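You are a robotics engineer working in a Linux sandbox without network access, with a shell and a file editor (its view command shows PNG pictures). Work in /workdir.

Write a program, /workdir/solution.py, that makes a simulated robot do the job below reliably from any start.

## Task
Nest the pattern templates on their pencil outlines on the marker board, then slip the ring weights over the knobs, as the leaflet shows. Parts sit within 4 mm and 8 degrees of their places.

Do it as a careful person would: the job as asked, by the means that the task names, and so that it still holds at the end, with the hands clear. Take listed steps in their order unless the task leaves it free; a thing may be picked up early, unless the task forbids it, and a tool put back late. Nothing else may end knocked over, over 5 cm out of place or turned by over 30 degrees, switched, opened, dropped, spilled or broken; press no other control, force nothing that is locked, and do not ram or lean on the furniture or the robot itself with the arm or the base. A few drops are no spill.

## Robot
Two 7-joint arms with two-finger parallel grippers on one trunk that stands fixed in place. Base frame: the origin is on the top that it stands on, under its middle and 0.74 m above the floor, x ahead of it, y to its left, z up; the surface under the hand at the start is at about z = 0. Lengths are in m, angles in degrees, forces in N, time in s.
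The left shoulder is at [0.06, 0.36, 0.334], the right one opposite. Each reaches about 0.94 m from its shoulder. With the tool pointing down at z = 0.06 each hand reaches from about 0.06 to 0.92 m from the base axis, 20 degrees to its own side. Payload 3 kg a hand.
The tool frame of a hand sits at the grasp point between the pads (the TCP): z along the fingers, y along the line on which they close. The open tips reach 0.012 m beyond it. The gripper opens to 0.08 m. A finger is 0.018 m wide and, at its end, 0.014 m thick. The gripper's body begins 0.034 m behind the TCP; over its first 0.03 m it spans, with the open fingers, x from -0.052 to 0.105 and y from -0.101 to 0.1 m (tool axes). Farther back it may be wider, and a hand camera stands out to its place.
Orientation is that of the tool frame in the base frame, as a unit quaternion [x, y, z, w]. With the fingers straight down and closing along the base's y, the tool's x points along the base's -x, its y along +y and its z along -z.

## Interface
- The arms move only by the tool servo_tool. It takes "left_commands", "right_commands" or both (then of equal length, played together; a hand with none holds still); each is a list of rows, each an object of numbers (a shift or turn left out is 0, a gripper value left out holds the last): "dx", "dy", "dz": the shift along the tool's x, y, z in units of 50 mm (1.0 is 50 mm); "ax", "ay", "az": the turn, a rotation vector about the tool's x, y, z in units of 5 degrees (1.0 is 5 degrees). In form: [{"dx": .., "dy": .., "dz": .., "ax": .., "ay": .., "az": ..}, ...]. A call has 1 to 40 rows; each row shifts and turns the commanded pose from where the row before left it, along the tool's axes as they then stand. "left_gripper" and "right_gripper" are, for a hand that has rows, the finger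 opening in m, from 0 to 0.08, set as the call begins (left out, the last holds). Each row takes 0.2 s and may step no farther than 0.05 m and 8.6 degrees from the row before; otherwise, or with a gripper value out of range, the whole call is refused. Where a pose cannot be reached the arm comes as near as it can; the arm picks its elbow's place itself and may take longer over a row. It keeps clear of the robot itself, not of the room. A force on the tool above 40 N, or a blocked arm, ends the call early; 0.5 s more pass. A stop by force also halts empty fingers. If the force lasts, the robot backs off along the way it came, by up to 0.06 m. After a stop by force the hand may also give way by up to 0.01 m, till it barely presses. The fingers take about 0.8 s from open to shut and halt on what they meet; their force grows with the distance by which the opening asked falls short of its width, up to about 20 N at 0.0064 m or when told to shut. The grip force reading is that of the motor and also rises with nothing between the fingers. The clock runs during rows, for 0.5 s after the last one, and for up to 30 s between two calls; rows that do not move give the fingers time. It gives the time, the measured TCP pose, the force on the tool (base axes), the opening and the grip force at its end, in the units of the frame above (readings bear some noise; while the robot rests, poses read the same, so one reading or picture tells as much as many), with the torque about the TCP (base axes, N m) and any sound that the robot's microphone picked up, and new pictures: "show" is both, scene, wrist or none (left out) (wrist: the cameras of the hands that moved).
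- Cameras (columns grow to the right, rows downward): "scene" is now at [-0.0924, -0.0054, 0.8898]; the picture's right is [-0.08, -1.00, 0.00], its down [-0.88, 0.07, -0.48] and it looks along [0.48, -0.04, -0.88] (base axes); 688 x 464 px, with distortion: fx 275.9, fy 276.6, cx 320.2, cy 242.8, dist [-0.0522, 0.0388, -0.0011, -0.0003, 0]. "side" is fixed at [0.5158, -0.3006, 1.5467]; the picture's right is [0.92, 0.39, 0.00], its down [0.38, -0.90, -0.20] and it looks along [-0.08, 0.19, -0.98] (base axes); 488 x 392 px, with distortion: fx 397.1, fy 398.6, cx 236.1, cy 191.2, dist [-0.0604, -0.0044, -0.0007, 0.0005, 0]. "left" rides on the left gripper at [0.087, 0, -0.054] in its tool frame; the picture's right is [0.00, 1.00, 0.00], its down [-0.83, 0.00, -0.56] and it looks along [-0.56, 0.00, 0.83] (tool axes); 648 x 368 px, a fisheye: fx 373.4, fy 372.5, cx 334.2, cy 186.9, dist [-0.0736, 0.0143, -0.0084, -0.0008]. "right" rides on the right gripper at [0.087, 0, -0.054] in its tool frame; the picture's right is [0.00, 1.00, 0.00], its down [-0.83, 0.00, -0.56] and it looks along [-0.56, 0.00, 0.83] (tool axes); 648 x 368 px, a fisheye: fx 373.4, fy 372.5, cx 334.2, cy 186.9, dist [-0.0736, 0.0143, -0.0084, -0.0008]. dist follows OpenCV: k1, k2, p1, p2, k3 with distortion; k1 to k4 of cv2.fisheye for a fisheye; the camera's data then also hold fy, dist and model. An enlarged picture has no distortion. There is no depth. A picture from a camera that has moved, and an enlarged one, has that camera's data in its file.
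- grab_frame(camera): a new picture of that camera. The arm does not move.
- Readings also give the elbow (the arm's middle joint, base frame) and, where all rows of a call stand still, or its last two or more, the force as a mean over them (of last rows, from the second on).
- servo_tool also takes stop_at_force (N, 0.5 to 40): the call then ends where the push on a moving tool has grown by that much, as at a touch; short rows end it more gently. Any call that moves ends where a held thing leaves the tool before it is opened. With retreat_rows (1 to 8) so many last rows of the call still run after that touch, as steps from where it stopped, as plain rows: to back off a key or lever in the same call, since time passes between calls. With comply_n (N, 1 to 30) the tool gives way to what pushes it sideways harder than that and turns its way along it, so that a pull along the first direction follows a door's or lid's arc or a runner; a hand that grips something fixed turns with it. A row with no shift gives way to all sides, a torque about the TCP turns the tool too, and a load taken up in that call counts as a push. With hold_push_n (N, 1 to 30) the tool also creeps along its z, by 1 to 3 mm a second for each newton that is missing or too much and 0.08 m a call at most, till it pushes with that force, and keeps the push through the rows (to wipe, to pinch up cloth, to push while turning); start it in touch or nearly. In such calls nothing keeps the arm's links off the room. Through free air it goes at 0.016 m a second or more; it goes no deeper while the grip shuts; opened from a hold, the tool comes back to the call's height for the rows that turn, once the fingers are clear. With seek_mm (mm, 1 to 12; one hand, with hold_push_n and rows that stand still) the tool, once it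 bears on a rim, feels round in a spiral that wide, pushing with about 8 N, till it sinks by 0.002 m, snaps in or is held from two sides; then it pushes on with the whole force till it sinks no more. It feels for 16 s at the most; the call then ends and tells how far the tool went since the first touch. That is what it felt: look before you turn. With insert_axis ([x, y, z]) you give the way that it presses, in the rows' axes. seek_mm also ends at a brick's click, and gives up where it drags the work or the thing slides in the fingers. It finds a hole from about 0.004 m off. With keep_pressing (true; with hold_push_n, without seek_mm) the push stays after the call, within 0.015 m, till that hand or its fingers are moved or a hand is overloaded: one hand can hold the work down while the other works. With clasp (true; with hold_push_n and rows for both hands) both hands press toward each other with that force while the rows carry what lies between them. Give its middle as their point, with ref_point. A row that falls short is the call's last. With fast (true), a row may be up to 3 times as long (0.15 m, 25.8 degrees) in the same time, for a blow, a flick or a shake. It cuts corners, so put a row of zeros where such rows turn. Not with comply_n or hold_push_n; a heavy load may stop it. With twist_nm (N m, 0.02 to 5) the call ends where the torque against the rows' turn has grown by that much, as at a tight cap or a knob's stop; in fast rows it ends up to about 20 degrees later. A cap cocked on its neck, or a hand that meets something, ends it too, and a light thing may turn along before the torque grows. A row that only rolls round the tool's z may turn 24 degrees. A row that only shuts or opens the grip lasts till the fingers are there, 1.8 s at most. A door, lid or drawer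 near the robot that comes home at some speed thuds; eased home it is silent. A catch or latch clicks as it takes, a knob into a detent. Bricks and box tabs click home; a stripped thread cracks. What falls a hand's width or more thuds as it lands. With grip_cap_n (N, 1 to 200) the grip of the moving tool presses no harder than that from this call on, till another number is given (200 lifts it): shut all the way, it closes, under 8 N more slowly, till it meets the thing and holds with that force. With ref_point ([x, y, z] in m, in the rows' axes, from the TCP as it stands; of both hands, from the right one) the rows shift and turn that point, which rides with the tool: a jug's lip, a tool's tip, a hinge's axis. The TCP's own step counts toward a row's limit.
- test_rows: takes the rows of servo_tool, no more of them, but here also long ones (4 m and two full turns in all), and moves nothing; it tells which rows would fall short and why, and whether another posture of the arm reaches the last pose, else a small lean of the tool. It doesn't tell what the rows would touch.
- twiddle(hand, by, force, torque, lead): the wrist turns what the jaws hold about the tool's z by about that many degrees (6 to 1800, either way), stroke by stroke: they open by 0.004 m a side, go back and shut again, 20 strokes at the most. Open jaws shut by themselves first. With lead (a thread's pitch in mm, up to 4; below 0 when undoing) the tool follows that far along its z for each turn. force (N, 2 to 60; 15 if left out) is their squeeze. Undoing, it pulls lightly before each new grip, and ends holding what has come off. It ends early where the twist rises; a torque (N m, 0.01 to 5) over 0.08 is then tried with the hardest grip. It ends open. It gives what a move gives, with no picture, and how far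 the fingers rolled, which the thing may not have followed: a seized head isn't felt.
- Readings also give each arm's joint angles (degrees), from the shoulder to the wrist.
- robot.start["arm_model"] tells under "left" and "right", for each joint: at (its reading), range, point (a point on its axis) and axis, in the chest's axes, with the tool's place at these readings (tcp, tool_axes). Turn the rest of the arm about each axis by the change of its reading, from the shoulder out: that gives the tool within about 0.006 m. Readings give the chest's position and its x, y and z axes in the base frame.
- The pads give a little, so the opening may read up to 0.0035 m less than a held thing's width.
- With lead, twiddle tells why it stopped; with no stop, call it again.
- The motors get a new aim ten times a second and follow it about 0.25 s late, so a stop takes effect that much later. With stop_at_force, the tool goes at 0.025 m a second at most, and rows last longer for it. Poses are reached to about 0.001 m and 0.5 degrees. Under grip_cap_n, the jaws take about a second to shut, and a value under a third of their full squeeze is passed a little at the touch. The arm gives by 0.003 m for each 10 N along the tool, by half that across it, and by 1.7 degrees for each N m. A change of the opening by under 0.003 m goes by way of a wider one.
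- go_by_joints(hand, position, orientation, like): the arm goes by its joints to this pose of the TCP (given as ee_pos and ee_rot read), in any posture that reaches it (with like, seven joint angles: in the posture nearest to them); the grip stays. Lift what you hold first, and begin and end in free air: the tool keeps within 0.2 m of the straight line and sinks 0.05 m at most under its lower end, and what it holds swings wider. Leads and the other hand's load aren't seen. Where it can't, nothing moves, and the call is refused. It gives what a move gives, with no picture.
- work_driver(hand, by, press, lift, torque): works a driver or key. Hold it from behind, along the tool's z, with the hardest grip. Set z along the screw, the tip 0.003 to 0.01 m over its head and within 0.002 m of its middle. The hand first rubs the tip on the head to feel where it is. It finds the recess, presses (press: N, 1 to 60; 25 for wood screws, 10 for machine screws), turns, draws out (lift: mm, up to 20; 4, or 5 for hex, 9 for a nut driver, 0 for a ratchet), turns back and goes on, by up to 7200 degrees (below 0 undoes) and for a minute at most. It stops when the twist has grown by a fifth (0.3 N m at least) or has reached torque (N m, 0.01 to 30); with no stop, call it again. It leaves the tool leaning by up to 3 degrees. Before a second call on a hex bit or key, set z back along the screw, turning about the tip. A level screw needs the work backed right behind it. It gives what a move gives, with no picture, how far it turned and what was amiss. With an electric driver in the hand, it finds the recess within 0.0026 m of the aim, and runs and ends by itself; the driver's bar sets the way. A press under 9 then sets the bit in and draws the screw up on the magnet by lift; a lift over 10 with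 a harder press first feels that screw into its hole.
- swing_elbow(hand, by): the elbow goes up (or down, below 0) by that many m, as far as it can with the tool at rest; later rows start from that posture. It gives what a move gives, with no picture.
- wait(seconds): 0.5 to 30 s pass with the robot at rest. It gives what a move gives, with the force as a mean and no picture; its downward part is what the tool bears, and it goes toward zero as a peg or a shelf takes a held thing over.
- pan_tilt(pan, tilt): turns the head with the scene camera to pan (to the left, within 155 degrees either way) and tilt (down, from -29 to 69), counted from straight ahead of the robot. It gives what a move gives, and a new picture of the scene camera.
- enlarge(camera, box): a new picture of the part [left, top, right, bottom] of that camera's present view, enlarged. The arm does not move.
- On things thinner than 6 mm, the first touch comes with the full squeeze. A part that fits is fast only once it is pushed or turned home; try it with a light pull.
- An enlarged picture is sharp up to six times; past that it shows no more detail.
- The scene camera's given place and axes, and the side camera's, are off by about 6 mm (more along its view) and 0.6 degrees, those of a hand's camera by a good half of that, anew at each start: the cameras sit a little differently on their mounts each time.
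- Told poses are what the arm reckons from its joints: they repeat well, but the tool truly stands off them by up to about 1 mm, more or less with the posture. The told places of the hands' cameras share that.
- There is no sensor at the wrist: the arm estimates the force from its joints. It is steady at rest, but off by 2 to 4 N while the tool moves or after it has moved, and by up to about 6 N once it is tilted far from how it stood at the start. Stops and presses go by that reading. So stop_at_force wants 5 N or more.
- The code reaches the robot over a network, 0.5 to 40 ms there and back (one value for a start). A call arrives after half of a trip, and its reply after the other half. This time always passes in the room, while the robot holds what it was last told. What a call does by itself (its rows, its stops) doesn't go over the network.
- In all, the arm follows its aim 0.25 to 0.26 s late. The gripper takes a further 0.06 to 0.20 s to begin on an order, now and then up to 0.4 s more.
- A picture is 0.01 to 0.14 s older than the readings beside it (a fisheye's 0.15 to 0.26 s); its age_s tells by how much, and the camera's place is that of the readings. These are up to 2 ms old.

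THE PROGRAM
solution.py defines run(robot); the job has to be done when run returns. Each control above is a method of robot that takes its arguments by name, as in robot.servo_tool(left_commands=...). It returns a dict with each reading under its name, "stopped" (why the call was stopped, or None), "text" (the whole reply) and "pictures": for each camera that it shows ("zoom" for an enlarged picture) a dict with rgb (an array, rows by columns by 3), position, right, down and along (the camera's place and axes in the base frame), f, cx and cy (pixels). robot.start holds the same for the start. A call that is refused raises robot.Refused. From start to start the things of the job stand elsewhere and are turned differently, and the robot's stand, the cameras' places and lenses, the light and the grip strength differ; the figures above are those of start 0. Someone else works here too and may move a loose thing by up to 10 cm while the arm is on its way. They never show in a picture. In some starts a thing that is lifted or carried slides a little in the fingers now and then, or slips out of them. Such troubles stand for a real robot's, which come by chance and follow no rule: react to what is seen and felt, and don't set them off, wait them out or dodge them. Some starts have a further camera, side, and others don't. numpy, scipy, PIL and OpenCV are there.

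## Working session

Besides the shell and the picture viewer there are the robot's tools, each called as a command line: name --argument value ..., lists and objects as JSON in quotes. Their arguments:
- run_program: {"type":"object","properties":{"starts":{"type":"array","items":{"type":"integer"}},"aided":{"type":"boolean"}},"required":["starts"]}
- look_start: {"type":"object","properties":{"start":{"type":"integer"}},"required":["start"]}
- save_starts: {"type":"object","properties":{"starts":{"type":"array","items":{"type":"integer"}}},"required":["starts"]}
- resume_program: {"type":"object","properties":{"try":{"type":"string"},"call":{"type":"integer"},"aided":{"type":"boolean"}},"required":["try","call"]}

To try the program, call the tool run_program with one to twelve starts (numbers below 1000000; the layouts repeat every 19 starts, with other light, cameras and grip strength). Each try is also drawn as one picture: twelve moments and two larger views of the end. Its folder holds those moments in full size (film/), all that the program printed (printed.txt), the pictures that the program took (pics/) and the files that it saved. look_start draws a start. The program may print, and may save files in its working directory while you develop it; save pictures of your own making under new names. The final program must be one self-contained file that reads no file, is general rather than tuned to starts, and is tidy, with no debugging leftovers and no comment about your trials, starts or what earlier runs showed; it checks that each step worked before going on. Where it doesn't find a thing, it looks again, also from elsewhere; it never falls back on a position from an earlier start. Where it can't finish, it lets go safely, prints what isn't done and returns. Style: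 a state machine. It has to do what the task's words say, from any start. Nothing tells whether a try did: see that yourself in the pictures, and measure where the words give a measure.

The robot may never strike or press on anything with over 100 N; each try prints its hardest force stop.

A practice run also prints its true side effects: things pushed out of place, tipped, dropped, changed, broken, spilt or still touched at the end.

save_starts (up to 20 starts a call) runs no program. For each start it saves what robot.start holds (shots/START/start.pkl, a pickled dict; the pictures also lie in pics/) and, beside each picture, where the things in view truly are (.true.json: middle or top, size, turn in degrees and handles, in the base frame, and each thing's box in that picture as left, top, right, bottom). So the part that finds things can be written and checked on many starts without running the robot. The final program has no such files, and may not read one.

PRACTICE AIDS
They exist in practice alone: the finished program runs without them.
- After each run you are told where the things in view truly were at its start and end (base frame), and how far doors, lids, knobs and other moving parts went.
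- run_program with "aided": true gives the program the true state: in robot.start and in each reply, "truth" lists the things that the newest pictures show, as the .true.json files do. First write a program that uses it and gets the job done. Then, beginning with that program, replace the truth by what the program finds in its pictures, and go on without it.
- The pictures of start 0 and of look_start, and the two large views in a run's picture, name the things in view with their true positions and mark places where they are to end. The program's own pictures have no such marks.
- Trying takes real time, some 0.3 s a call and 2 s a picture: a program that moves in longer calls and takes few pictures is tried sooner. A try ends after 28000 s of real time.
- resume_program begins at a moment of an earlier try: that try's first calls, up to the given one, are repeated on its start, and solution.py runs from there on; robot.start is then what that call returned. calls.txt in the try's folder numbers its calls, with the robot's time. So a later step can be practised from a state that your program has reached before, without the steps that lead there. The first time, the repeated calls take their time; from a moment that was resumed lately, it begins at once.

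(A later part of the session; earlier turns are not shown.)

View /tmp/a.png

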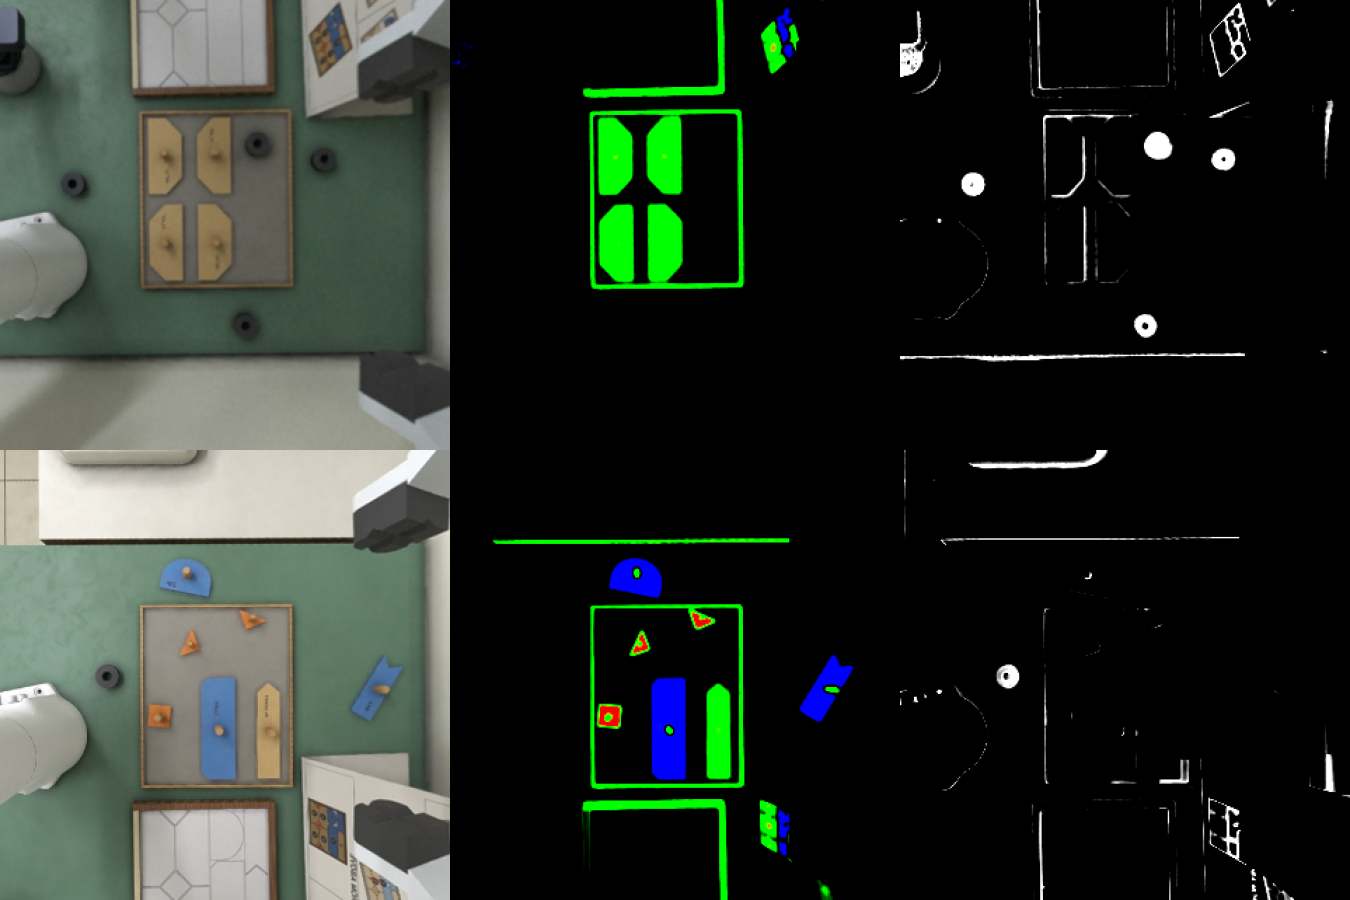

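```bash
cd /workdir && wc -l src/*.py && cat src/a_model.py src/b_vision.py
```

```text
  205 src/a_model.py
  520 src/b_vision.py
  337 src/c_motion.py
  507 src/d_job.py
   45 src/exp_common.py
   58 src/kin0.py
  100 src/z_dev.py
 1772 total
"""Nest the pattern templates on the marker board, then slip the ring weights over the knobs.

The hand cameras are calibrated on the board's pencil outlines. Each part is then found, measured
where it lies, in the fingers and in its place, and moved along paths that are checked against a
model of the room. Lengths are in metres and angles in radians; poses are 4 x 4 matrices.
"""
from dataclasses import dataclass, replace
from enum import Enum, auto
from itertools import product

import cv2
import numpy as np
from scipy.ndimage import gaussian_filter1d
from scipy.sparse.csgraph import dijkstra
from scipy.spatial.distance import cdist
from scipy.spatial.transform import Rotation

MM, DEG = 0.001, np.pi / 180


class Trouble(Exception):
    """A step did not work."""


# ---------------------------------------------------------------------------------------- geometry

def rot(axis, angle):
    """Rotation matrices about the x (0), y (1) or z (2) axis."""
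    angle = np.asarray(angle, float)
    matrix = np.zeros(angle.shape + (3, 3))
    i, j = (axis + 1) % 3, (axis + 2) % 3
    matrix[..., axis, axis] = 1
    matrix[..., i, i] = matrix[..., j, j] = np.cos(angle)
    matrix[..., j, i] = np.sin(angle)
    matrix[..., i, j] = -np.sin(angle)
    return matrix


def make_pose(rotation, position=(0, 0, 0)):
    pose = np.zeros(np.shape(rotation)[:-2] + (4, 4))
    pose[..., :3, :3], pose[..., :3, 3], pose[..., 3, 3] = rotation, position, 1
    return pose


def flat_pose(x, y, z=0.0, yaw=0.0):
    return make_pose(rot(2, yaw), (x, y, z))


def hand_down(yaw, lean):
    """The tool pointing down with its camera toward yaw and its top leaning away from the camera."""
    return make_pose(rot(2, yaw) @ rot(1, -np.asarray(lean)) @ np.diag([1.0, -1, -1]))


def nudge(change):
    """The poses given by shifts along, and then turns about, x, y and z."""
    change = np.asarray(change)
    return make_pose(rot(0, change[..., 3]) @ rot(1, change[..., 4]) @ rot(2, change[..., 5]), change[..., :3])


def raised(pose, height):
    return flat_pose(0, 0, height) @ pose


def apply(pose, points):
    return points @ np.swapaxes(pose[..., :3, :3], -1, -2) + pose[..., None, :3, 3]


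def at_height(points, z):
    return np.concatenate([points, np.full(np.shape(points)[:-1] + (1,), z)], -1)


def yaw_of(pose):
    return np.arctan2(pose[1, 0] - pose[0, 1], pose[0, 0] + pose[1, 1])


def tilt_of(pose):
    return np.arccos(np.clip(pose[2, 2], -1, 1))


def difference(a, b):
    """The distance and the angle between two poses."""
    angle = np.arccos(np.clip((np.sum(a[:3, :3] * b[:3, :3]) - 1) / 2, -1, 1))
    return np.linalg.norm(a[:3, 3] - b[:3, 3]), angle


def unit(vectors):
    return vectors / np.maximum(np.linalg.norm(vectors, axis=-1, keepdims=True), 1e-12)


def ramp(value, zero, one):
    return np.clip((value - zero) / (one - zero), 0, 1)


def rectangle(half_x, half_y):
    return np.array([(half_x, half_y), (-half_x, half_y), (-half_x, -half_y), (half_x, -half_y)])


def circle(radius, count=24):
    angles = np.arange(count) * 2 * np.pi / count
    return radius * np.c_[np.cos(angles), np.sin(angles)]


def border_points(outline, spacing):
    """Points along a counter-clockwise outline, and the outward normals there."""
    points, normals = [], []
    for a, b in zip(outline, np.roll(outline, -1, 0)):
        count = max(1, round(np.linalg.norm(b - a) / spacing))
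        points.append(a + (b - a) * (np.arange(count)[:, None] + 0.5) / count)
        normals.append(np.tile(unit(b - a)[::-1] * (1, -1), (count, 1)))
    return np.vstack(points), np.vstack(normals)


def distance_outside(outline, points):
    """The distance of each point from an outline, negative inside it."""
    contour = (outline / MM).astype(np.float32)
    return -MM * np.array([cv2.pointPolygonTest(contour, (p[0] / MM, p[1] / MM), True) for p in points])


# --------------------------------------------------------------------------- the parts and the job

@dataclass(frozen=True, eq=False)
class Kind:
    """A kind of part. Its frame is on its underside, on the axis of the knob or bore."""
    name: str
    colour: str
    outline: np.ndarray
    grip_width: float = 14 * MM
    thickness: float = 4 * MM
    height: float = 30 * MM
    symmetry: int = 1

    @property
    def radius(self):
        return np.linalg.norm(self.outline, axis=1).max()

    def misfit(self, a, b):
        """How far apart the corners of the part lie in two poses, seen from above."""
        corners = at_height(self.outline, 0)
        return np.linalg.norm((apply(a, corners) - apply(b, corners))[:, :2], axis=1).max()


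def millimetres(*points):
    return np.array(points, float) * MM


FLAP = Kind("pocket flap", "tan", millimetres(
    (67.5, 29.5), (-67.5, 29.5), (-67.5, -1.3), (-38, -29.5), (38, -29.5), (67.5, -1.3)))
PLACKET = Kind("placket", "tan", millimetres((-85, 20), (-85, -20), (68, -20), (85, 0), (68, 20)))
VENT = Kind("vent gusset", "orange", millimetres((9, 26), (-18, 0), (9, -26)), grip_width=10 * MM)
DIAMOND = Kind("diamond gusset", "orange", circle(27 * MM, 4), symmetry=4)
CUFF = Kind("cuff", "blue", millimetres((90, 30), (-90, 30), (-90, -18), (-78, -30), (78, -30), (90, -18)))
TAB = Kind("sleeve tab", "blue", millimetres((57, 20), (-59, 20), (-42, 0), (-59, -20), (57, -20)))
ZIP = Kind("zip guard", "blue", millimetres(*(circle(1)[:13] * (45, 38) - (0, 8)), (-45, -30), (45, -30)))
RING = Kind("ring weight", "black", circle(20.6 * MM, 48), 42 * MM, 14 * MM, 14 * MM, symmetry=36)
KINDS = (FLAP, PLACKET, VENT, DIAMOND, CUFF, TAB, ZIP, RING)

BOARD_OUTSIDE, BOARD_INSIDE = rectangle(0.1502, 0.1262), rectangle(0.1383, 0.1143)
PAPER_Z, FRAME_Z = 8.8 * MM, 13 * MM
TRAY_OUTSIDE, TRAY_FLOOR_Z, TRAY_RIM_Z, TRAY_RIM_WIDTH = rectangle(0.135, 0.160), 6 * MM, 12 * MM, 8 * MM
LEAFLET_FOOT, LEAFLET_HEIGHT, LEAFLET_SLOPE = rectangle(0.1, 0.21) + (0.1, 0), 0.265, 60 * DEG

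# The leaflet's steps: kind, x and y of the knob in mm and turn in degrees, the board's ruler at -y.
LEAFLET_STEPS = (
    ((FLAP, -68.5, -82.5, 180), (FLAP, 68.5, -82.5, 180)),
    ((VENT, -127, -52, 180), (VENT, 127, -52, 0), (DIAMOND, 0, -52, 0)),
    ((FLAP, -68.5, -21.5, 0), (FLAP, 68.5, -21.5, 0)),
    ((ZIP, 91, 40, 0), (CUFF, -46, 40, 0)),
    ((TAB, 79, 92, 0), (PLACKET, -51, 92, 0)),
    ((RING, -68.5, -82.5, 0), (RING, 68.5, -82.5, 0), (RING, -68.5, -21.5, 0), (RING, 68.5, -21.5, 0),
     (RING, -46, 40, 0)),
)


@dataclass(eq=False)
class Part:
    kind: Kind
    pose: np.ndarray

    def plate(self, z=None):
        return apply(self.pose, at_height(self.kind.outline, self.kind.thickness if z is None else z))

    def handle(self):
        """Points round the top and the foot of what the fingers hold: the knob, or the whole ring."""
        rim = circle(self.kind.grip_width / 2, 16)
        foot = 0 if self.kind is RING else self.kind.thickness
        return apply(self.pose, np.vstack([at_height(rim, self.kind.height), at_height(rim, foot)]))

    def surroundings(self, margin):
        return apply(self.pose, at_height(self.kind.outline + margin * unit(self.kind.outline), 0))


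@dataclass(eq=False)
class Slot:
    """A place on the board and, once it is filled, the measured pose of its part; both in the board's frame."""
    kind: Kind
    pose: np.ndarray
    step: int
    seat: np.ndarray = None


def leaflet_slots():
    return [Slot(kind, flat_pose(x * MM, y * MM, PAPER_Z + FLAP.thickness * (kind is RING), turn * DEG), step)
            for step, entries in enumerate(LEAFLET_STEPS, 2) for kind, x, y, turn in entries]


# ------------------------------------------------------------------------------------------ vision

CAMERA_ON_TOOL = make_pose(rot(1, -34.2 * DEG) @ rot(2, 90 * DEG), (0.087, 0, -0.054))
MAT_WARMTH, MAT_GREENNESS = -0.07, 0.22


def finger_boxes(width):
    """The fingers and the front of the gripper's body, as ranges of x, y and z in the tool frame."""
    boxes = [((-0.024, 0.024), (-0.103, 0.103), (-0.06, -0.035))]
    for sign in (1, -1):
        for inner, outer, z in ((0, 0.0145, (-0.009, 0.011)), (0.009, 0.021, (-0.018, -0.009)),
                                (0.011, 0.027, (-0.036, -0.018))):
            boxes.append(((-0.0095, 0.0095), (sign * (width / 2 + inner), sign * (width / 2 + outer)), z))
    return boxes


class Camera:
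    """A hand camera: its lens, and how it truly sits and tints compared with what is told."""

    def __init__(self, picture):
        self.lens = picture
        self.mount = np.eye(4)
        self.stretch = np.ones(2)
        self.calibrated = False
        self.tint = None

    def box_around(self, points):
        """A box of the fisheye picture whose square enlargement holds these points of the camera's frame."""
        lens = self.lens
        slopes = np.clip(points[:, :2] / np.maximum(points[:, 2:], 0.01), -1, (1, 0.65))
        middle = np.clip((slopes.min(0) + slopes.max(0)) / 2, (-1, -0.38), (1, 0.38))
        half = max(np.abs(slopes - middle).max(), 0.12)
        middle[0] = np.clip(middle[0], half - 1, 1 - half)
        ends = middle + [(-half, 0), (half, 0)]
        angle = np.arctan(np.linalg.norm(ends, axis=1, keepdims=True))
        bent = angle * (1 + sum(k * angle ** (2 * i + 2) for i, k in enumerate(lens["dist"])))
        columns, rows = (unit(ends) * bent * lens["f"] + (lens["cx"], lens["cy"])).T
        box = (columns[0], rows.mean() - 12, columns[1], rows.mean() + 12)
        return np.clip(box, 0, lens["rgb"].shape[1::-1] * 2).astype(int).tolist()

    def wide_box(self):
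        lens = self.lens
        half = np.array([0.78, 0.34]) * lens["f"]
        return [int(v) for sign in (-1, 1) for v in (lens["cx"], lens["cy"]) + sign * half]


class View:
    """An enlarged picture of a hand camera, as layers of warmth, greenness and brightness."""

    def __init__(self, picture, camera, tool_position, finger_width):
        self.camera = camera
        axes = Rotation.from_matrix(np.c_[picture["right"], picture["down"], picture["along"]]).as_matrix()
        self.tool = make_pose(axes @ CAMERA_ON_TOOL[:3, :3].T, tool_position)
        self.focal, self.centre = picture["f"], np.array([picture["cx"], picture["cy"]])
        middle = (np.array(picture["rgb"].shape[1::-1]) / 2 - self.centre) / self.focal
        self.depth = self.pose[2, 3] / max(-axes[2] @ (*middle, 1), 0.3)
        self.pixel_size = self.depth / self.focal
        red, green, blue = cv2.split(np.log(cv2.GaussianBlur(picture["rgb"].astype(np.float32), (0, 0), 0.7) + 3))
        self.layers = cv2.merge([red - blue, green - (red + blue) / 2, (red + green + blue) / 3])
        if camera.tint is None:
            mat = self.layers[(self.layers[..., 1] > 0.13) & (np.abs(self.layers[..., 0]) < 0.3)]
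            if len(mat) < 0.03 * red.size:
                raise Trouble("the table is not in view")
            camera.tint = np.median(mat, 0)[:2] - (MAT_WARMTH, MAT_GREENNESS)
        self.layers[..., :2] -= camera.tint
        self.clear = np.ones(red.shape, np.uint8)
        margin = (1.5 * MM if camera.calibrated else 8 * MM) * np.array([-1, 1])
        for box in finger_boxes(finger_width):
            self.blank(self.clear, apply(self.tool, np.array(list(product(*(np.sort(box) + margin))))))

    @property
    def pose(self):
        return self.tool @ CAMERA_ON_TOOL @ self.camera.mount

    def local(self, points):
        pose = self.pose
        return (points - pose[:3, 3]) @ pose[:3, :3] * (*self.camera.stretch, 1)

    def project(self, points):
        local = self.local(points)
        return local[..., :2] / np.maximum(local[..., 2:], 5 * MM) * self.focal + self.centre

    def blank(self, mask, points):
        """Clear the part of a mask that a convex body covers."""
        if (self.local(points)[:, 2] > 5 * MM).all():
            cv2.fillConvexPoly(mask, cv2.convexHull(np.round(self.project(points)).astype(np.int32)), 0)

    def sample(self, points, ignore=()):
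        """The layers at a grid of points, and which points are in view and not on an ignored body."""
        mask = self.clear.copy()
        for body in ignore:
            self.blank(mask, body)
        pixels = self.project(points).astype(np.float32)
        return (cv2.remap(self.layers, pixels, None, cv2.INTER_LINEAR, borderMode=cv2.BORDER_REPLICATE),
                cv2.remap(mask, pixels, None, cv2.INTER_NEAREST) > 0)

    def onto_level(self, point, z):
        """The point at this height that the camera sees in line with the given one."""
        eye = self.pose[:3, 3]
        return eye + (point - eye) * (z - eye[2]) / (point[2] - eye[2])


def likeness(colour, layers):
    """How much each sample looks like a colour, from 0 to 1."""
    warmth, greenness = layers[..., 0], layers[..., 1]
    if colour == "blue":
        return ramp(warmth, -0.22, -0.42)
    if colour == "tan":
        return ramp(warmth, 0.25, 0.4) * ramp(warmth, 1.0, 0.85)
    if colour == "orange":
        return ramp(warmth, 0.68, 0.92)
    if colour == "wood":
        return ramp(warmth, 0.15, 0.35)
    if colour == "not green":
        return 1 - likeness("green", layers)
    if colour == "green":
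        return ramp(greenness, 0.09, 0.15) * ramp(np.abs(warmth - MAT_WARMTH), 0.28, 0.18)
    return ramp(greenness, 0.16, 0.1) * ramp(np.abs(warmth), 0.38, 0.26)


class TopView:
    """A square of a plane as the views show it from above; columns run along its x, rows along its y."""

    def __init__(self, views, middle, half, cell, plane=np.eye(4), ignore=()):
        steps = np.arange(-round(half / cell), round(half / cell) + 1) * cell
        self.cell, self.plane = cell, plane
        self.points = np.stack(np.meshgrid(middle[0] + steps, middle[1] + steps), -1)
        self.samples = [view.sample(apply(plane, at_height(self.points, 0)), ignore) for view in views]
        self.seen = np.any([seen for _, seen in self.samples], 0)

    def colour(self, colour):
        maps = []
        for layers, seen in self.samples:
            like, brightness = likeness(colour, layers), np.ascontiguousarray(layers[..., 2])
            if colour == "black":
                brightness = brightness + layers[..., 1] * 2 / 3
                around = cv2.morphologyEx(brightness, cv2.MORPH_CLOSE, np.ones((round(0.07 / self.cell),) * 2))
                like = like * ramp(around - brightness, 0.3, 0.45)
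            elif colour == "white":
                mat = np.median(brightness[seen & (likeness("green", layers) > 0.9)])
                like = like * ramp(brightness - mat, 0.25, 0.5)
            maps.append(like * seen)
        return np.max(maps, 0).astype(np.float32)

    def inside(self, outline):
        corners = np.round((outline[:, :2] - self.points[0, 0]) / self.cell * 16).astype(np.int32)
        return cv2.fillPoly(np.zeros(self.seen.shape, np.uint8), [corners], 1, shift=4) > 0
< truncated lines 362-459 >
...ss(self.view.local(found), self.view.local(found + self.along * MM)))
        good = wanted & (merit[rows, best] > 0)
        return Sighting(self.points[good], planes[good], int(wanted.sum()))


def inward(profiles, samples=6):
    """For each sample of the profiles, the value that lies so many samples farther in."""
    return np.roll(profiles, samples, 1)


def behind(view, points, plates):
    """Which points the camera cannot see for one of these level plates."""
    eye, hidden = view.pose[:3, 3], np.zeros(len(points), bool)
    for plate in plates:
        share = (plate[:, 2].mean() - points[:, 2]) / (eye[2] - points[:, 2])
        crossing = (points + share[:, None] * (eye - points))[:, :2]
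        near = (share > 0) & (np.abs(crossing - plate[:, :2].mean(0)) < np.ptp(plate[:, :2], axis=0)).all(1)
        hidden[near] |= distance_outside(plate[:, :2], crossing[near]) < 0.6 * MM
    return hidden


def edge_points(view, pose, outline):
    """Points along an outline, the normals there, and how wide a wall of unit height looks from the camera."""
    points, normals = border_points(outline, np.clip(np.ptp(outline) / 30, 2 * MM, 6 * MM))
    eye = np.linalg.solve(pose, view.pose)[:3, 3]
    return points, normals, np.sum((eye[:2] - points) * normals, 1) / eye[2]


def sight_rim(view, pose, outline, height, colour, reach, plates=(), ignore=()):
    """Find the silhouette of a frame or tray: the foot of the walls in view, the top of the others."""
    points, normals, walls = edge_points(view, pose, outline)
    scan = Scan(view, pose, np.c_[points, height * (walls < 0)], normals, reach, ignore)
    like = likeness(colour, scan.smooth)
    return scan.sighting(scan.contrast(walls < 0) * inward(like) * (1 - 0.6 * inward(like, -6)), 0.07, plates)


def sight_part(view, pose, part, reach, plates, ignore):
    """Find a part's edges: its shade darkens where its top face ends, its hue changes at its silhouette."""
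    kind = part.kind
    points, normals, walls = edge_points(view, pose @ part.pose, kind.outline)
    top, rim = (Scan(view, pose, apply(part.pose, np.c_[points, kind.thickness * up]), normals @ part.pose[:2, :2].T,
                     reach, ignore) for up in (np.ones(len(points)), walls < 0))
    within = (top.offsets < -MM) & top.seen & (likeness(kind.colour, top.smooth) > 0.5)
    if not within.any():
        return top.sighting(0.0 * within, 1, plates)
    paint = np.median(top.smooth[within], 0)
    spread = np.array([0.12 + 0.2 * abs(paint[0]), 0.07 + 0.03 * abs(paint[0]), 0.8 if kind.colour == "orange" else 0.5])
    face = ramp(np.linalg.norm((top.smooth - paint) / spread, axis=-1), 1.3, 0.7)
    top_hue, rim_hue = (ramp(np.linalg.norm(((scan.smooth - paint) / spread)[..., :2], axis=-1), 1.5, 0.7)
                        for scan in (top, rim))
    wide_wall = ramp(walls * kind.thickness / top.step, 3, 8)[:, None]
    response = (np.maximum(-top.slope[..., 2], 0) * (1 - wide_wall * (1 - inward(top_hue, -4)))
                + 0.7 * rim.contrast(False) * inward(rim_hue) * (1 - 0.5 * inward(rim_hue, -6)))
    return top.sighting(response * np.minimum(inward(face), inward(face, round(2.5 * MM / top.step))), 0.04, plates)


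class Pencil:
    """The pencil outlines: points on them, and how far the next line runs beside each."""

    def __init__(self):
        outlines = [Part(slot.kind, slot.pose).plate(0)[:, :2] for slot in leaflet_slots() if slot.kind is not RING]
        rows = []
        for outline in outlines:
            points, normals = border_points(outline, 5 * MM)
            gap = np.min([distance_outside(other, points) for other in outlines if other is not outline], 0)
            plain = ((gap < 3 * MM) | (gap > 5 * MM)) & (distance_outside(BOARD_INSIDE, points) < -8 * MM)
            rows.append(np.c_[points, normals, gap][plain])
        rows = np.vstack(rows)
        self.points, self.normals, self.gaps = at_height(rows[:, :2], PAPER_Z), rows[:, 2:4], rows[:, 4]

    def sight(self, view, pose, reach, plates, ignore):
        scan = Scan(view, pose, self.points, self.normals, reach, ignore)
        blur = 2.0
        dark = np.maximum(gaussian_filter1d(scan.layers[..., 2], blur, axis=1, order=2), 0) * 3 * blur ** 2
        dark *= likeness("white", scan.layers)
        beside = np.array([np.interp(scan.offsets + gap * (gap < 3 * MM), scan.offsets, row)
                           for row, gap in zip(dark, self.gaps)])
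        return scan.sighting(np.sqrt(dark * beside), 0.04, plates)


def track(view, start, sight, spreads, reaches):
    """Refine a pose by its edges, sought within shrinking reaches; gives the pose and its support."""
    change = np.zeros(6)
    for reach in reaches:
        sighting = sight(start @ nudge(change), reach)
        if len(sighting.points) < 6:
            return start, 0.0
        change = solve(lambda c: sighting.errors(view, start @ nudge(c)), spreads, reach / 2.5, change)
    return start @ nudge(change), sighting.support(view, start @ nudge(change))


# How far a pose may be from its guess, along and about its x, y and z; and the reaches to seek its edges in.
LEVEL = (0.02, 0.02, 0, 0, 0, 20 * DEG)
NEARLY_LEVEL = (0.02, 0.02, 0.01, 0.4 * DEG, 0.4 * DEG, 20 * DEG)
STEADY = (2 * MM, 2 * MM, 0.4 * MM, 0.2 * DEG, 0.2 * DEG, 2 * DEG)
PROPPED = (6 * MM, 6 * MM, 5 * MM, 14 * DEG, 14 * DEG, 12 * DEG)
GRIPPED = (0.6 * MM, 0.15 * MM, 0.2 * MM, 0.1 * DEG, 0.2 * DEG, 2 * DEG)
SLID = (3 * MM, 0.3 * MM, 4 * MM, 0.2 * DEG, 12 * DEG, 20 * DEG)
ROUGH = millimetres(18, 12, 8, 5, 3, 2, 1.2)
COARSE, FINE = ROUGH[2:], ROUGH[4:]


def best_of(results):
    return max(results, key=lambda result: result[1])


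def pivot_of(view, part, spreads):
    """The frame on a part that the spreads are taken in; if it is held, y runs from finger to finger."""
    tool = np.linalg.solve(part.pose, view.tool)
    return flat_pose(0, 0, tool[2, 3], np.arctan2(-tool[0, 1], tool[1, 1])) if spreads in (GRIPPED, SLID) else np.eye(4)


def track_part(view, part, spreads, reaches, others=()):
    """Refine the pose of a part among others; gives the pose and its support."""
    kind, pivot = part.kind, pivot_of(view, part, spreads)
    plates = [other.plate() for other in others if other.kind is not RING]
    handles, model = [other.handle() for other in others], Part(kind, np.linalg.inv(pivot))

    def sight(pose, reach):
        own = [] if kind is RING else [Part(kind, pose @ model.pose).handle()]
        return sight_part(view, pose, model, reach, plates, handles + own)

    pose, support = track(view, part.pose @ pivot, sight, np.array(spreads) * (1, 1, 1, 1, 1, kind is not RING), reaches)
    return pose @ model.pose, support


def seek_part(view, part, spreads, others=()):
    """Find a part that is too far off for its edges to be tracked: the best of many guesses are varied again and again."""
    kind, pivot, random = part.kind, pivot_of(view, part, spreads), np.random.default_rng(0)
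    points, normals = border_points(kind.outline[::1 + len(kind.outline) // 20], np.ptp(kind.outline) / 14)
    results = []
    for breadth in (0.4, 0.7, 1.0, 1.5):
        changes = random.normal(0, spreads, (1500, 6)) * breadth
        for band in millimetres(4, 3, 2.5, 2, 1.5, 1):
            poses = part.pose @ pivot @ nudge(changes) @ np.linalg.inv(pivot)
            hidden = (np.linalg.inv(poses) @ view.pose[:, 3])[:, :2] @ normals.T < np.sum(points * normals, 1)
            inner, seen = view.sample(apply(poses, at_height(points - band * normals, kind.thickness)))
            outer, also_seen = view.sample(apply(poses, at_height(points + band * normals, 0))
                                           + kind.thickness * hidden[..., None] * poses[:, None, :3, 2])
            edge = ramp(np.linalg.norm((inner - outer) * (1, 2, 0.5), axis=-1), 0.05, 0.25)
            scores = np.where(seen & also_seen, likeness(kind.colour, inner) * edge, 0.4).mean(1)
            order = np.argsort(0.003 * np.sum((changes / spreads) ** 2, 1) - scores)
            scatter = np.minimum(0.6 * band / np.repeat([1, min(kind.radius, 0.04)], 3), np.array(spreads) / 2)
            changes = np.repeat(changes[order[:30]], 30, 0) + random.normal(0, scatter, (900, 6))
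        pose, support = track_part(view, Part(kind, poses[order[0]]), spreads, FINE, others)
        results.append((pose, support - 0.03 * breadth))
    return best_of(results)


class Board:
    """The marker board, measured by its frame, its pencil outlines and the templates on them."""

    def __init__(self):
        self.pencil, self.slots, self.pose = Pencil(), leaflet_slots(), None

    def outline(self, scale=1.0):
        return apply(self.pose, at_height(BOARD_OUTSIDE * scale, 0))

    def parts(self, pose):
        return [Part(slot.kind, pose @ slot.seat) for slot in self.slots if slot.seat is not None]

    def target(self, slot):
        """Where a slot's part belongs: a template on its outline, a ring round the knob as that truly stands."""
        target = slot.pose.copy()
        for under in self.slots:
            if slot.kind is RING is not under.kind and under.seat is not None and difference(under.pose, target)[0] < 0.01:
                target[:2, 3] = under.seat[:2, 3]
        return target

    def sight(self, view, pose, reach, others):
        parts = self.parts(pose) + list(others)
        plates = [part.plate(z) for part in parts for z in (0.5 * MM, None)]
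        handles = [part.handle() for part in parts]
        sighting = sight_rim(view, pose, BOARD_OUTSIDE, FRAME_Z, "not green", reach, plates, handles)
        if reach < 9 * MM:
            sighting += self.pencil.sight(view, pose, reach, plates, handles)
            for part in self.parts(np.eye(4)):
                if part.kind is not RING:
                    sighting += sight_part(view, pose, part, reach, plates[len(plates) - 2 * len(others):], handles)
        return sighting

    def track(self, view, pose, spreads, reaches, others=()):
        return track(view, pose, lambda p, reach: self.sight(view, p, reach, others), spreads, reaches)

    def calibrate(self, views, poses):
        """Fit a camera's mount so that all its views show one level board; gives its pose and the error."""
        camera = views[0].camera
        sightings = [self.pencil.sight(view, pose, 1.2 * MM, (), ()) for view, pose in zip(views, poses)]
        board, mount, stretch = flat_pose(*poses[0][:2, 3], 0, yaw_of(poses[0])), camera.mount, camera.stretch

        def errors(change):
            camera.mount, camera.stretch = mount @ nudge(change), stretch * (1 + change[12:])
            return np.concatenate([s.errors(v, board @ nudge(change[6:12])) for v, s in zip(views, sightings)])

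        for scale in millimetres(50, 1, 0.4):
            change = solve(errors, np.r_[[0.01] * 3, [DEG] * 3, LEVEL, 0.003, 0.003], scale)
            error = np.median(np.abs(errors(change)))
            board, mount, stretch = board @ nudge(change[6:12]), camera.mount, camera.stretch
        return board, error


def find_table(top):
    """The pose of the table's middle, its x toward the far wall, and the table's half size."""
    patches = [blob for blob in top.blobs(top.colour("green") > 0.6, 0.016) if len(blob) * top.cell ** 2 > 0.004]
    if not patches:
        raise Trouble("the table is not in view")
    middle, size, angle = cv2.minAreaRect(np.vstack(patches).astype(np.float32))
    quarters = round(angle / 90)
    return flat_pose(*middle, 0, (angle - 90 * quarters) * DEG), np.roll(size, quarters) / 2


def find_board(top, on_table):
    """The rough pose of the board, which may still be half a turn out."""
    bands = [(top.colour("white") * on_table, -0.1, -0.016), (top.colour("wood") * on_table, -0.01, 0)]
    score, pose = top.match(BOARD_OUTSIDE, np.arange(0, 180, 2) * DEG, bands)
    if score < 1.2:
        raise Trouble("the marker board is not in view")
    return pose


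def find_leaflet(views, top, table, free):
    """The pose of the middle of the leaflet's front edge: first by its foot, then by its sloping face."""
    green = top.colour("green")
    bands = [((top.colour("white") - green) * free, -0.05, 0), (green, 0.002, 0.01)]
    score, foot = top.match(LEAFLET_FOOT * (0.6, 1), yaw_of(table) + np.arange(-30, 31, 1) * DEG, bands)
    if score < 0.5:
        raise Trouble("the leaflet is not in view")
    face = TopView(views, (0, 0), 0.34, 2 * MM, foot @ make_pose(rot(1, -LEAFLET_SLOPE)))
    strip = (face.points[0, :, 0] > 0.012) & (face.points[0, :, 0] < 0.04)
    mat = face.colour("green")[:, strip].mean(1)
    covered = np.convolve(0.5 - mat, np.ones(round(np.ptp(LEAFLET_FOOT[:, 1]) / face.cell) + 1), "same")
    return foot @ flat_pose(0, face.points[covered > covered.max() - 0.5, 0, 1].mean())


def find_trays(views, top, free):
    """The outlines of the trays."""
    trays, rim, floor = [], top.colour("wood"), 1 - top.colour("green")
    for _ in range(2):
        bands = [(floor * free, -0.2, 0), (rim * free, -0.01, 0.002), (-floor * free, 0.008, 0.016)]
        score, pose = top.match(TRAY_OUTSIDE, np.arange(0, 180, 2) * DEG, bands)
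        if score < 0.9:
            break
        view = min(views, key=lambda v: np.linalg.norm(v.pose[:2, 3] - pose[:2, 3]))
        outline = TRAY_OUTSIDE
        for reach in millimetres(14, 5):
            seen = sight_rim(view, pose, outline, TRAY_RIM_Z, "wood", reach)
            change = solve(lambda c: seen.errors(view, pose @ nudge(c) @ np.diag([1 + c[6], 1 + c[7], 1, 1])),
                           np.r_[LEVEL, 0.02, 0.02], reach / 2)
            pose, outline = pose @ nudge(change), outline * (1 + change[6:])
        trays.append(apply(pose, at_height(outline, 0))[:, :2])
        free = free & ~top.inside(trays[-1])
    return trays


def recognise(view, kinds, middle, radius, others=()):
    """The part of one of these kinds that best matches what lies near a point, with its score."""
    cell = 1.5 * MM if max(kind.radius for kind in kinds) > 0.04 else MM
    best = (0.0, None)
    for kind in kinds:
        top = TopView([view], middle, radius + kind.radius + 0.03, cell, flat_pose(0, 0, 3 * MM + kind.thickness))
        taken = np.zeros_like(top.seen)
        for other in others:
            if other.kind.colour == kind.colour:
                taken |= top.inside(other.plate())
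        like = top.colour(kind.colour)
        inside = np.where(top.seen, like * np.where(taken, 0.4, 1), 0.4).astype(np.float32)
        around = np.where(top.seen & ~taken, -like, -0.2).astype(np.float32)
        yaws = np.arange(0, 360 / kind.symmetry - 5, 6) * DEG
        near = np.linalg.norm(top.points - middle[:2], axis=-1) < radius
        bands = [(inside / 2, -0.1, 0), (inside / 2, -5 * MM, 0), (around, 2 * MM, 7 * MM)]
        score, pose = top.match(kind.outline, yaws, bands, near)
        if score > best[0]:
            best = (score, Part(kind, raised(pose, -kind.thickness)))
    return best
```

```bash
cd /workdir && sed -n 150,260p src/b_vision.py
```

```text
        return cv2.getStructuringElement(cv2.MORPH_ELLIPSE, (round(diameter / self.cell) | 1,) * 2)

    def blobs(self, mask, least_width):
        """The points of each patch of a mask that is at least so wide."""
        mask = cv2.morphologyEx(mask.astype(np.uint8), cv2.MORPH_OPEN, self.disc(least_width))
        count, labels = cv2.connectedComponents(mask)
        return [self.points[labels == label] for label in range(1, count)]

    def match(self, outline, yaws, bands, allowed=True):
        """The best score and pose for an outline; bands are (map, from, to) by distance outside it."""
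        reach = round((np.linalg.norm(outline, axis=1).max() + max(b[2] for b in bands)) / self.cell) + 2
        best = (-np.inf, None)
        for yaw in yaws:
            corners = np.round((outline @ rot(2, yaw)[:2, :2].T / self.cell + reach) * 16).astype(np.int32)
            shape = cv2.fillPoly(np.zeros((2 * reach + 1,) * 2, np.uint8), [corners], 1, shift=4)
            outside = self.cell * (cv2.distanceTransform(1 - shape, cv2.DIST_L2, 3)
                                   - cv2.distanceTransform(shape, cv2.DIST_L2, 3) + shape)
            score = 0
            for layer, low, high in bands:
                band = ((outside >= low) & (outside <= high)).astype(np.float32)
                score = score + cv2.filter2D(layer, -1, band / band.sum(), borderType=cv2.BORDER_CONSTANT)
            score = np.where(allowed, score, -np.inf)
            peak = np.unravel_index(np.argmax(score), score.shape)
            if score[peak] > best[0]:
                best = (float(score[peak]), self.plane @ flat_pose(*self.points[peak], 0, yaw))
        return best


def solve(residuals, spreads, scale, guess=0.0):
    """Robust least squares for a change whose terms are expected to stay within their spreads."""
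    change, spreads = np.zeros(len(spreads)) + guess, np.maximum(spreads, 1e-7)
    for _ in range(4):
        error = residuals(change)
        slopes = np.stack([residuals(change + step) - error for step in np.eye(len(change)) * 1e-6], 1) / 1e-6
        weights = 1 / (1 + (error / scale) ** 2) ** 2 / max(scale, 0.8 * MM) ** 2
        change -= np.linalg.solve(slopes.T * weights @ slopes + np.diag(spreads ** -2.0),
                                  slopes.T @ (weights * error) + change / spreads ** 2)
    return change


@dataclass
class Sighting:
    """Points of a model, each seen in a plane through the camera, and how many were looked for."""
    points: np.ndarray
    planes: np.ndarray
    sought: int

    def __add__(self, other):
        return Sighting(np.vstack([self.points, other.points]), np.vstack([self.planes, other.planes]),
                        self.sought + other.sought)

    def errors(self, view, pose):
        return np.sum(view.local(apply(pose, self.points)) * self.planes, 1)

    def support(self, view, pose):
        """The share of the points in view that were seen where this pose puts them."""
        tolerance = max(0.6 * MM, 1.2 * view.pixel_size)
        return np.sum(np.abs(self.errors(view, pose)) < tolerance) / max(self.sought, 16)


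class Scan:
    """Profiles of a view across the edges of a model."""
    BLUR = 2.0

    def __init__(self, view, pose, points, normals, reach, ignore):
        self.view, self.points, self.reach = view, points, reach
        self.step = np.clip(view.pixel_size / 2, 0.12 * MM, 0.5 * MM)
        count = round((reach + 3 * MM) / self.step)
        self.offsets = np.arange(-count, count + 1) * self.step
        self.world, self.across = apply(pose, points), normals @ pose[:3, :2].T
        self.along = np.cross(pose[:3, 2], self.across)
        lines = self.world[:, None] + self.offsets[:, None] * self.across[:, None]
        strips = np.vstack([lines + shift * self.along[:, None] for shift in (-0.6 * MM, 0, 0.6 * MM)])
        layers, seen = view.sample(strips, ignore)
        self.layers, self.seen = np.mean(np.split(layers, 3), 0), np.all(np.split(seen, 3), 0)
        self.smooth = gaussian_filter1d(self.layers, self.BLUR, axis=1)
        self.slope = gaussian_filter1d(self.layers, self.BLUR, axis=1, order=1) * 3.5 * self.BLUR

    def contrast(self, darkening):
        """The strength of the edge at each sample; a step to a darker shade counts only where asked."""
        warmth, greenness, shade = np.moveaxis(self.slope, -1, 0)
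        return np.sqrt(warmth ** 2 + 2 * greenness ** 2 + 0.5 * shade ** 2 * (np.reshape(darkening, (-1, 1)) | (shade > 0)))

    def sighting(self, response, least, plates):
        """Take each profile's strongest peak of the response, the nearer the better."""
        rows = np.arange(len(response))
        wanted = self.seen[:, np.abs(self.offsets) < MM].all(1)
        wanted &= self.view.local(self.world)[:, 2] < 1.6 * self.view.depth
        wanted[wanted] = ~behind(self.view, self.world[wanted], plates)
        peaks = (response >= np.roll(response, 1, 1)) & (response >= np.roll(response, -1, 1)) & self.seen
        merit = response * peaks * np.maximum(1 - (self.offsets / self.reach) ** 2, 0) * (response > least)
        best = np.clip(np.argmax(merit, 1), 1, len(self.offsets) - 2)
        before, top, after = (response[rows, best + i] for i in (-1, 0, 1))
        offset = self.offsets[best] + self.step * (after - before) / np.maximum(4 * top - 2 * (before + after), 1e-6)
        found = self.world + offset[:, None] * self.across
        planes = unit(np.cross(self.view.local(found), self.view.local(found + self.along * MM)))
        good = wanted & (merit[rows, best] > 0)
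        return Sighting(self.points[good], planes[good], int(wanted.sum()))


def inward(profiles, samples=6):
    """For each sample of the profiles, the value that lies so many samples farther in."""
    return np.roll(profiles, samples, 1)


def behind(view, points, plates):
    """Which points the camera cannot see for one of these level plates."""
    eye, hidden = view.pose[:3, 3], np.zeros(len(points), bool)
    for plate in plates:
        share = (plate[:, 2].mean() - points[:, 2]) / (eye[2] - points[:, 2])
        crossing = (points + share[:, None] * (eye - points))[:, :2]
```

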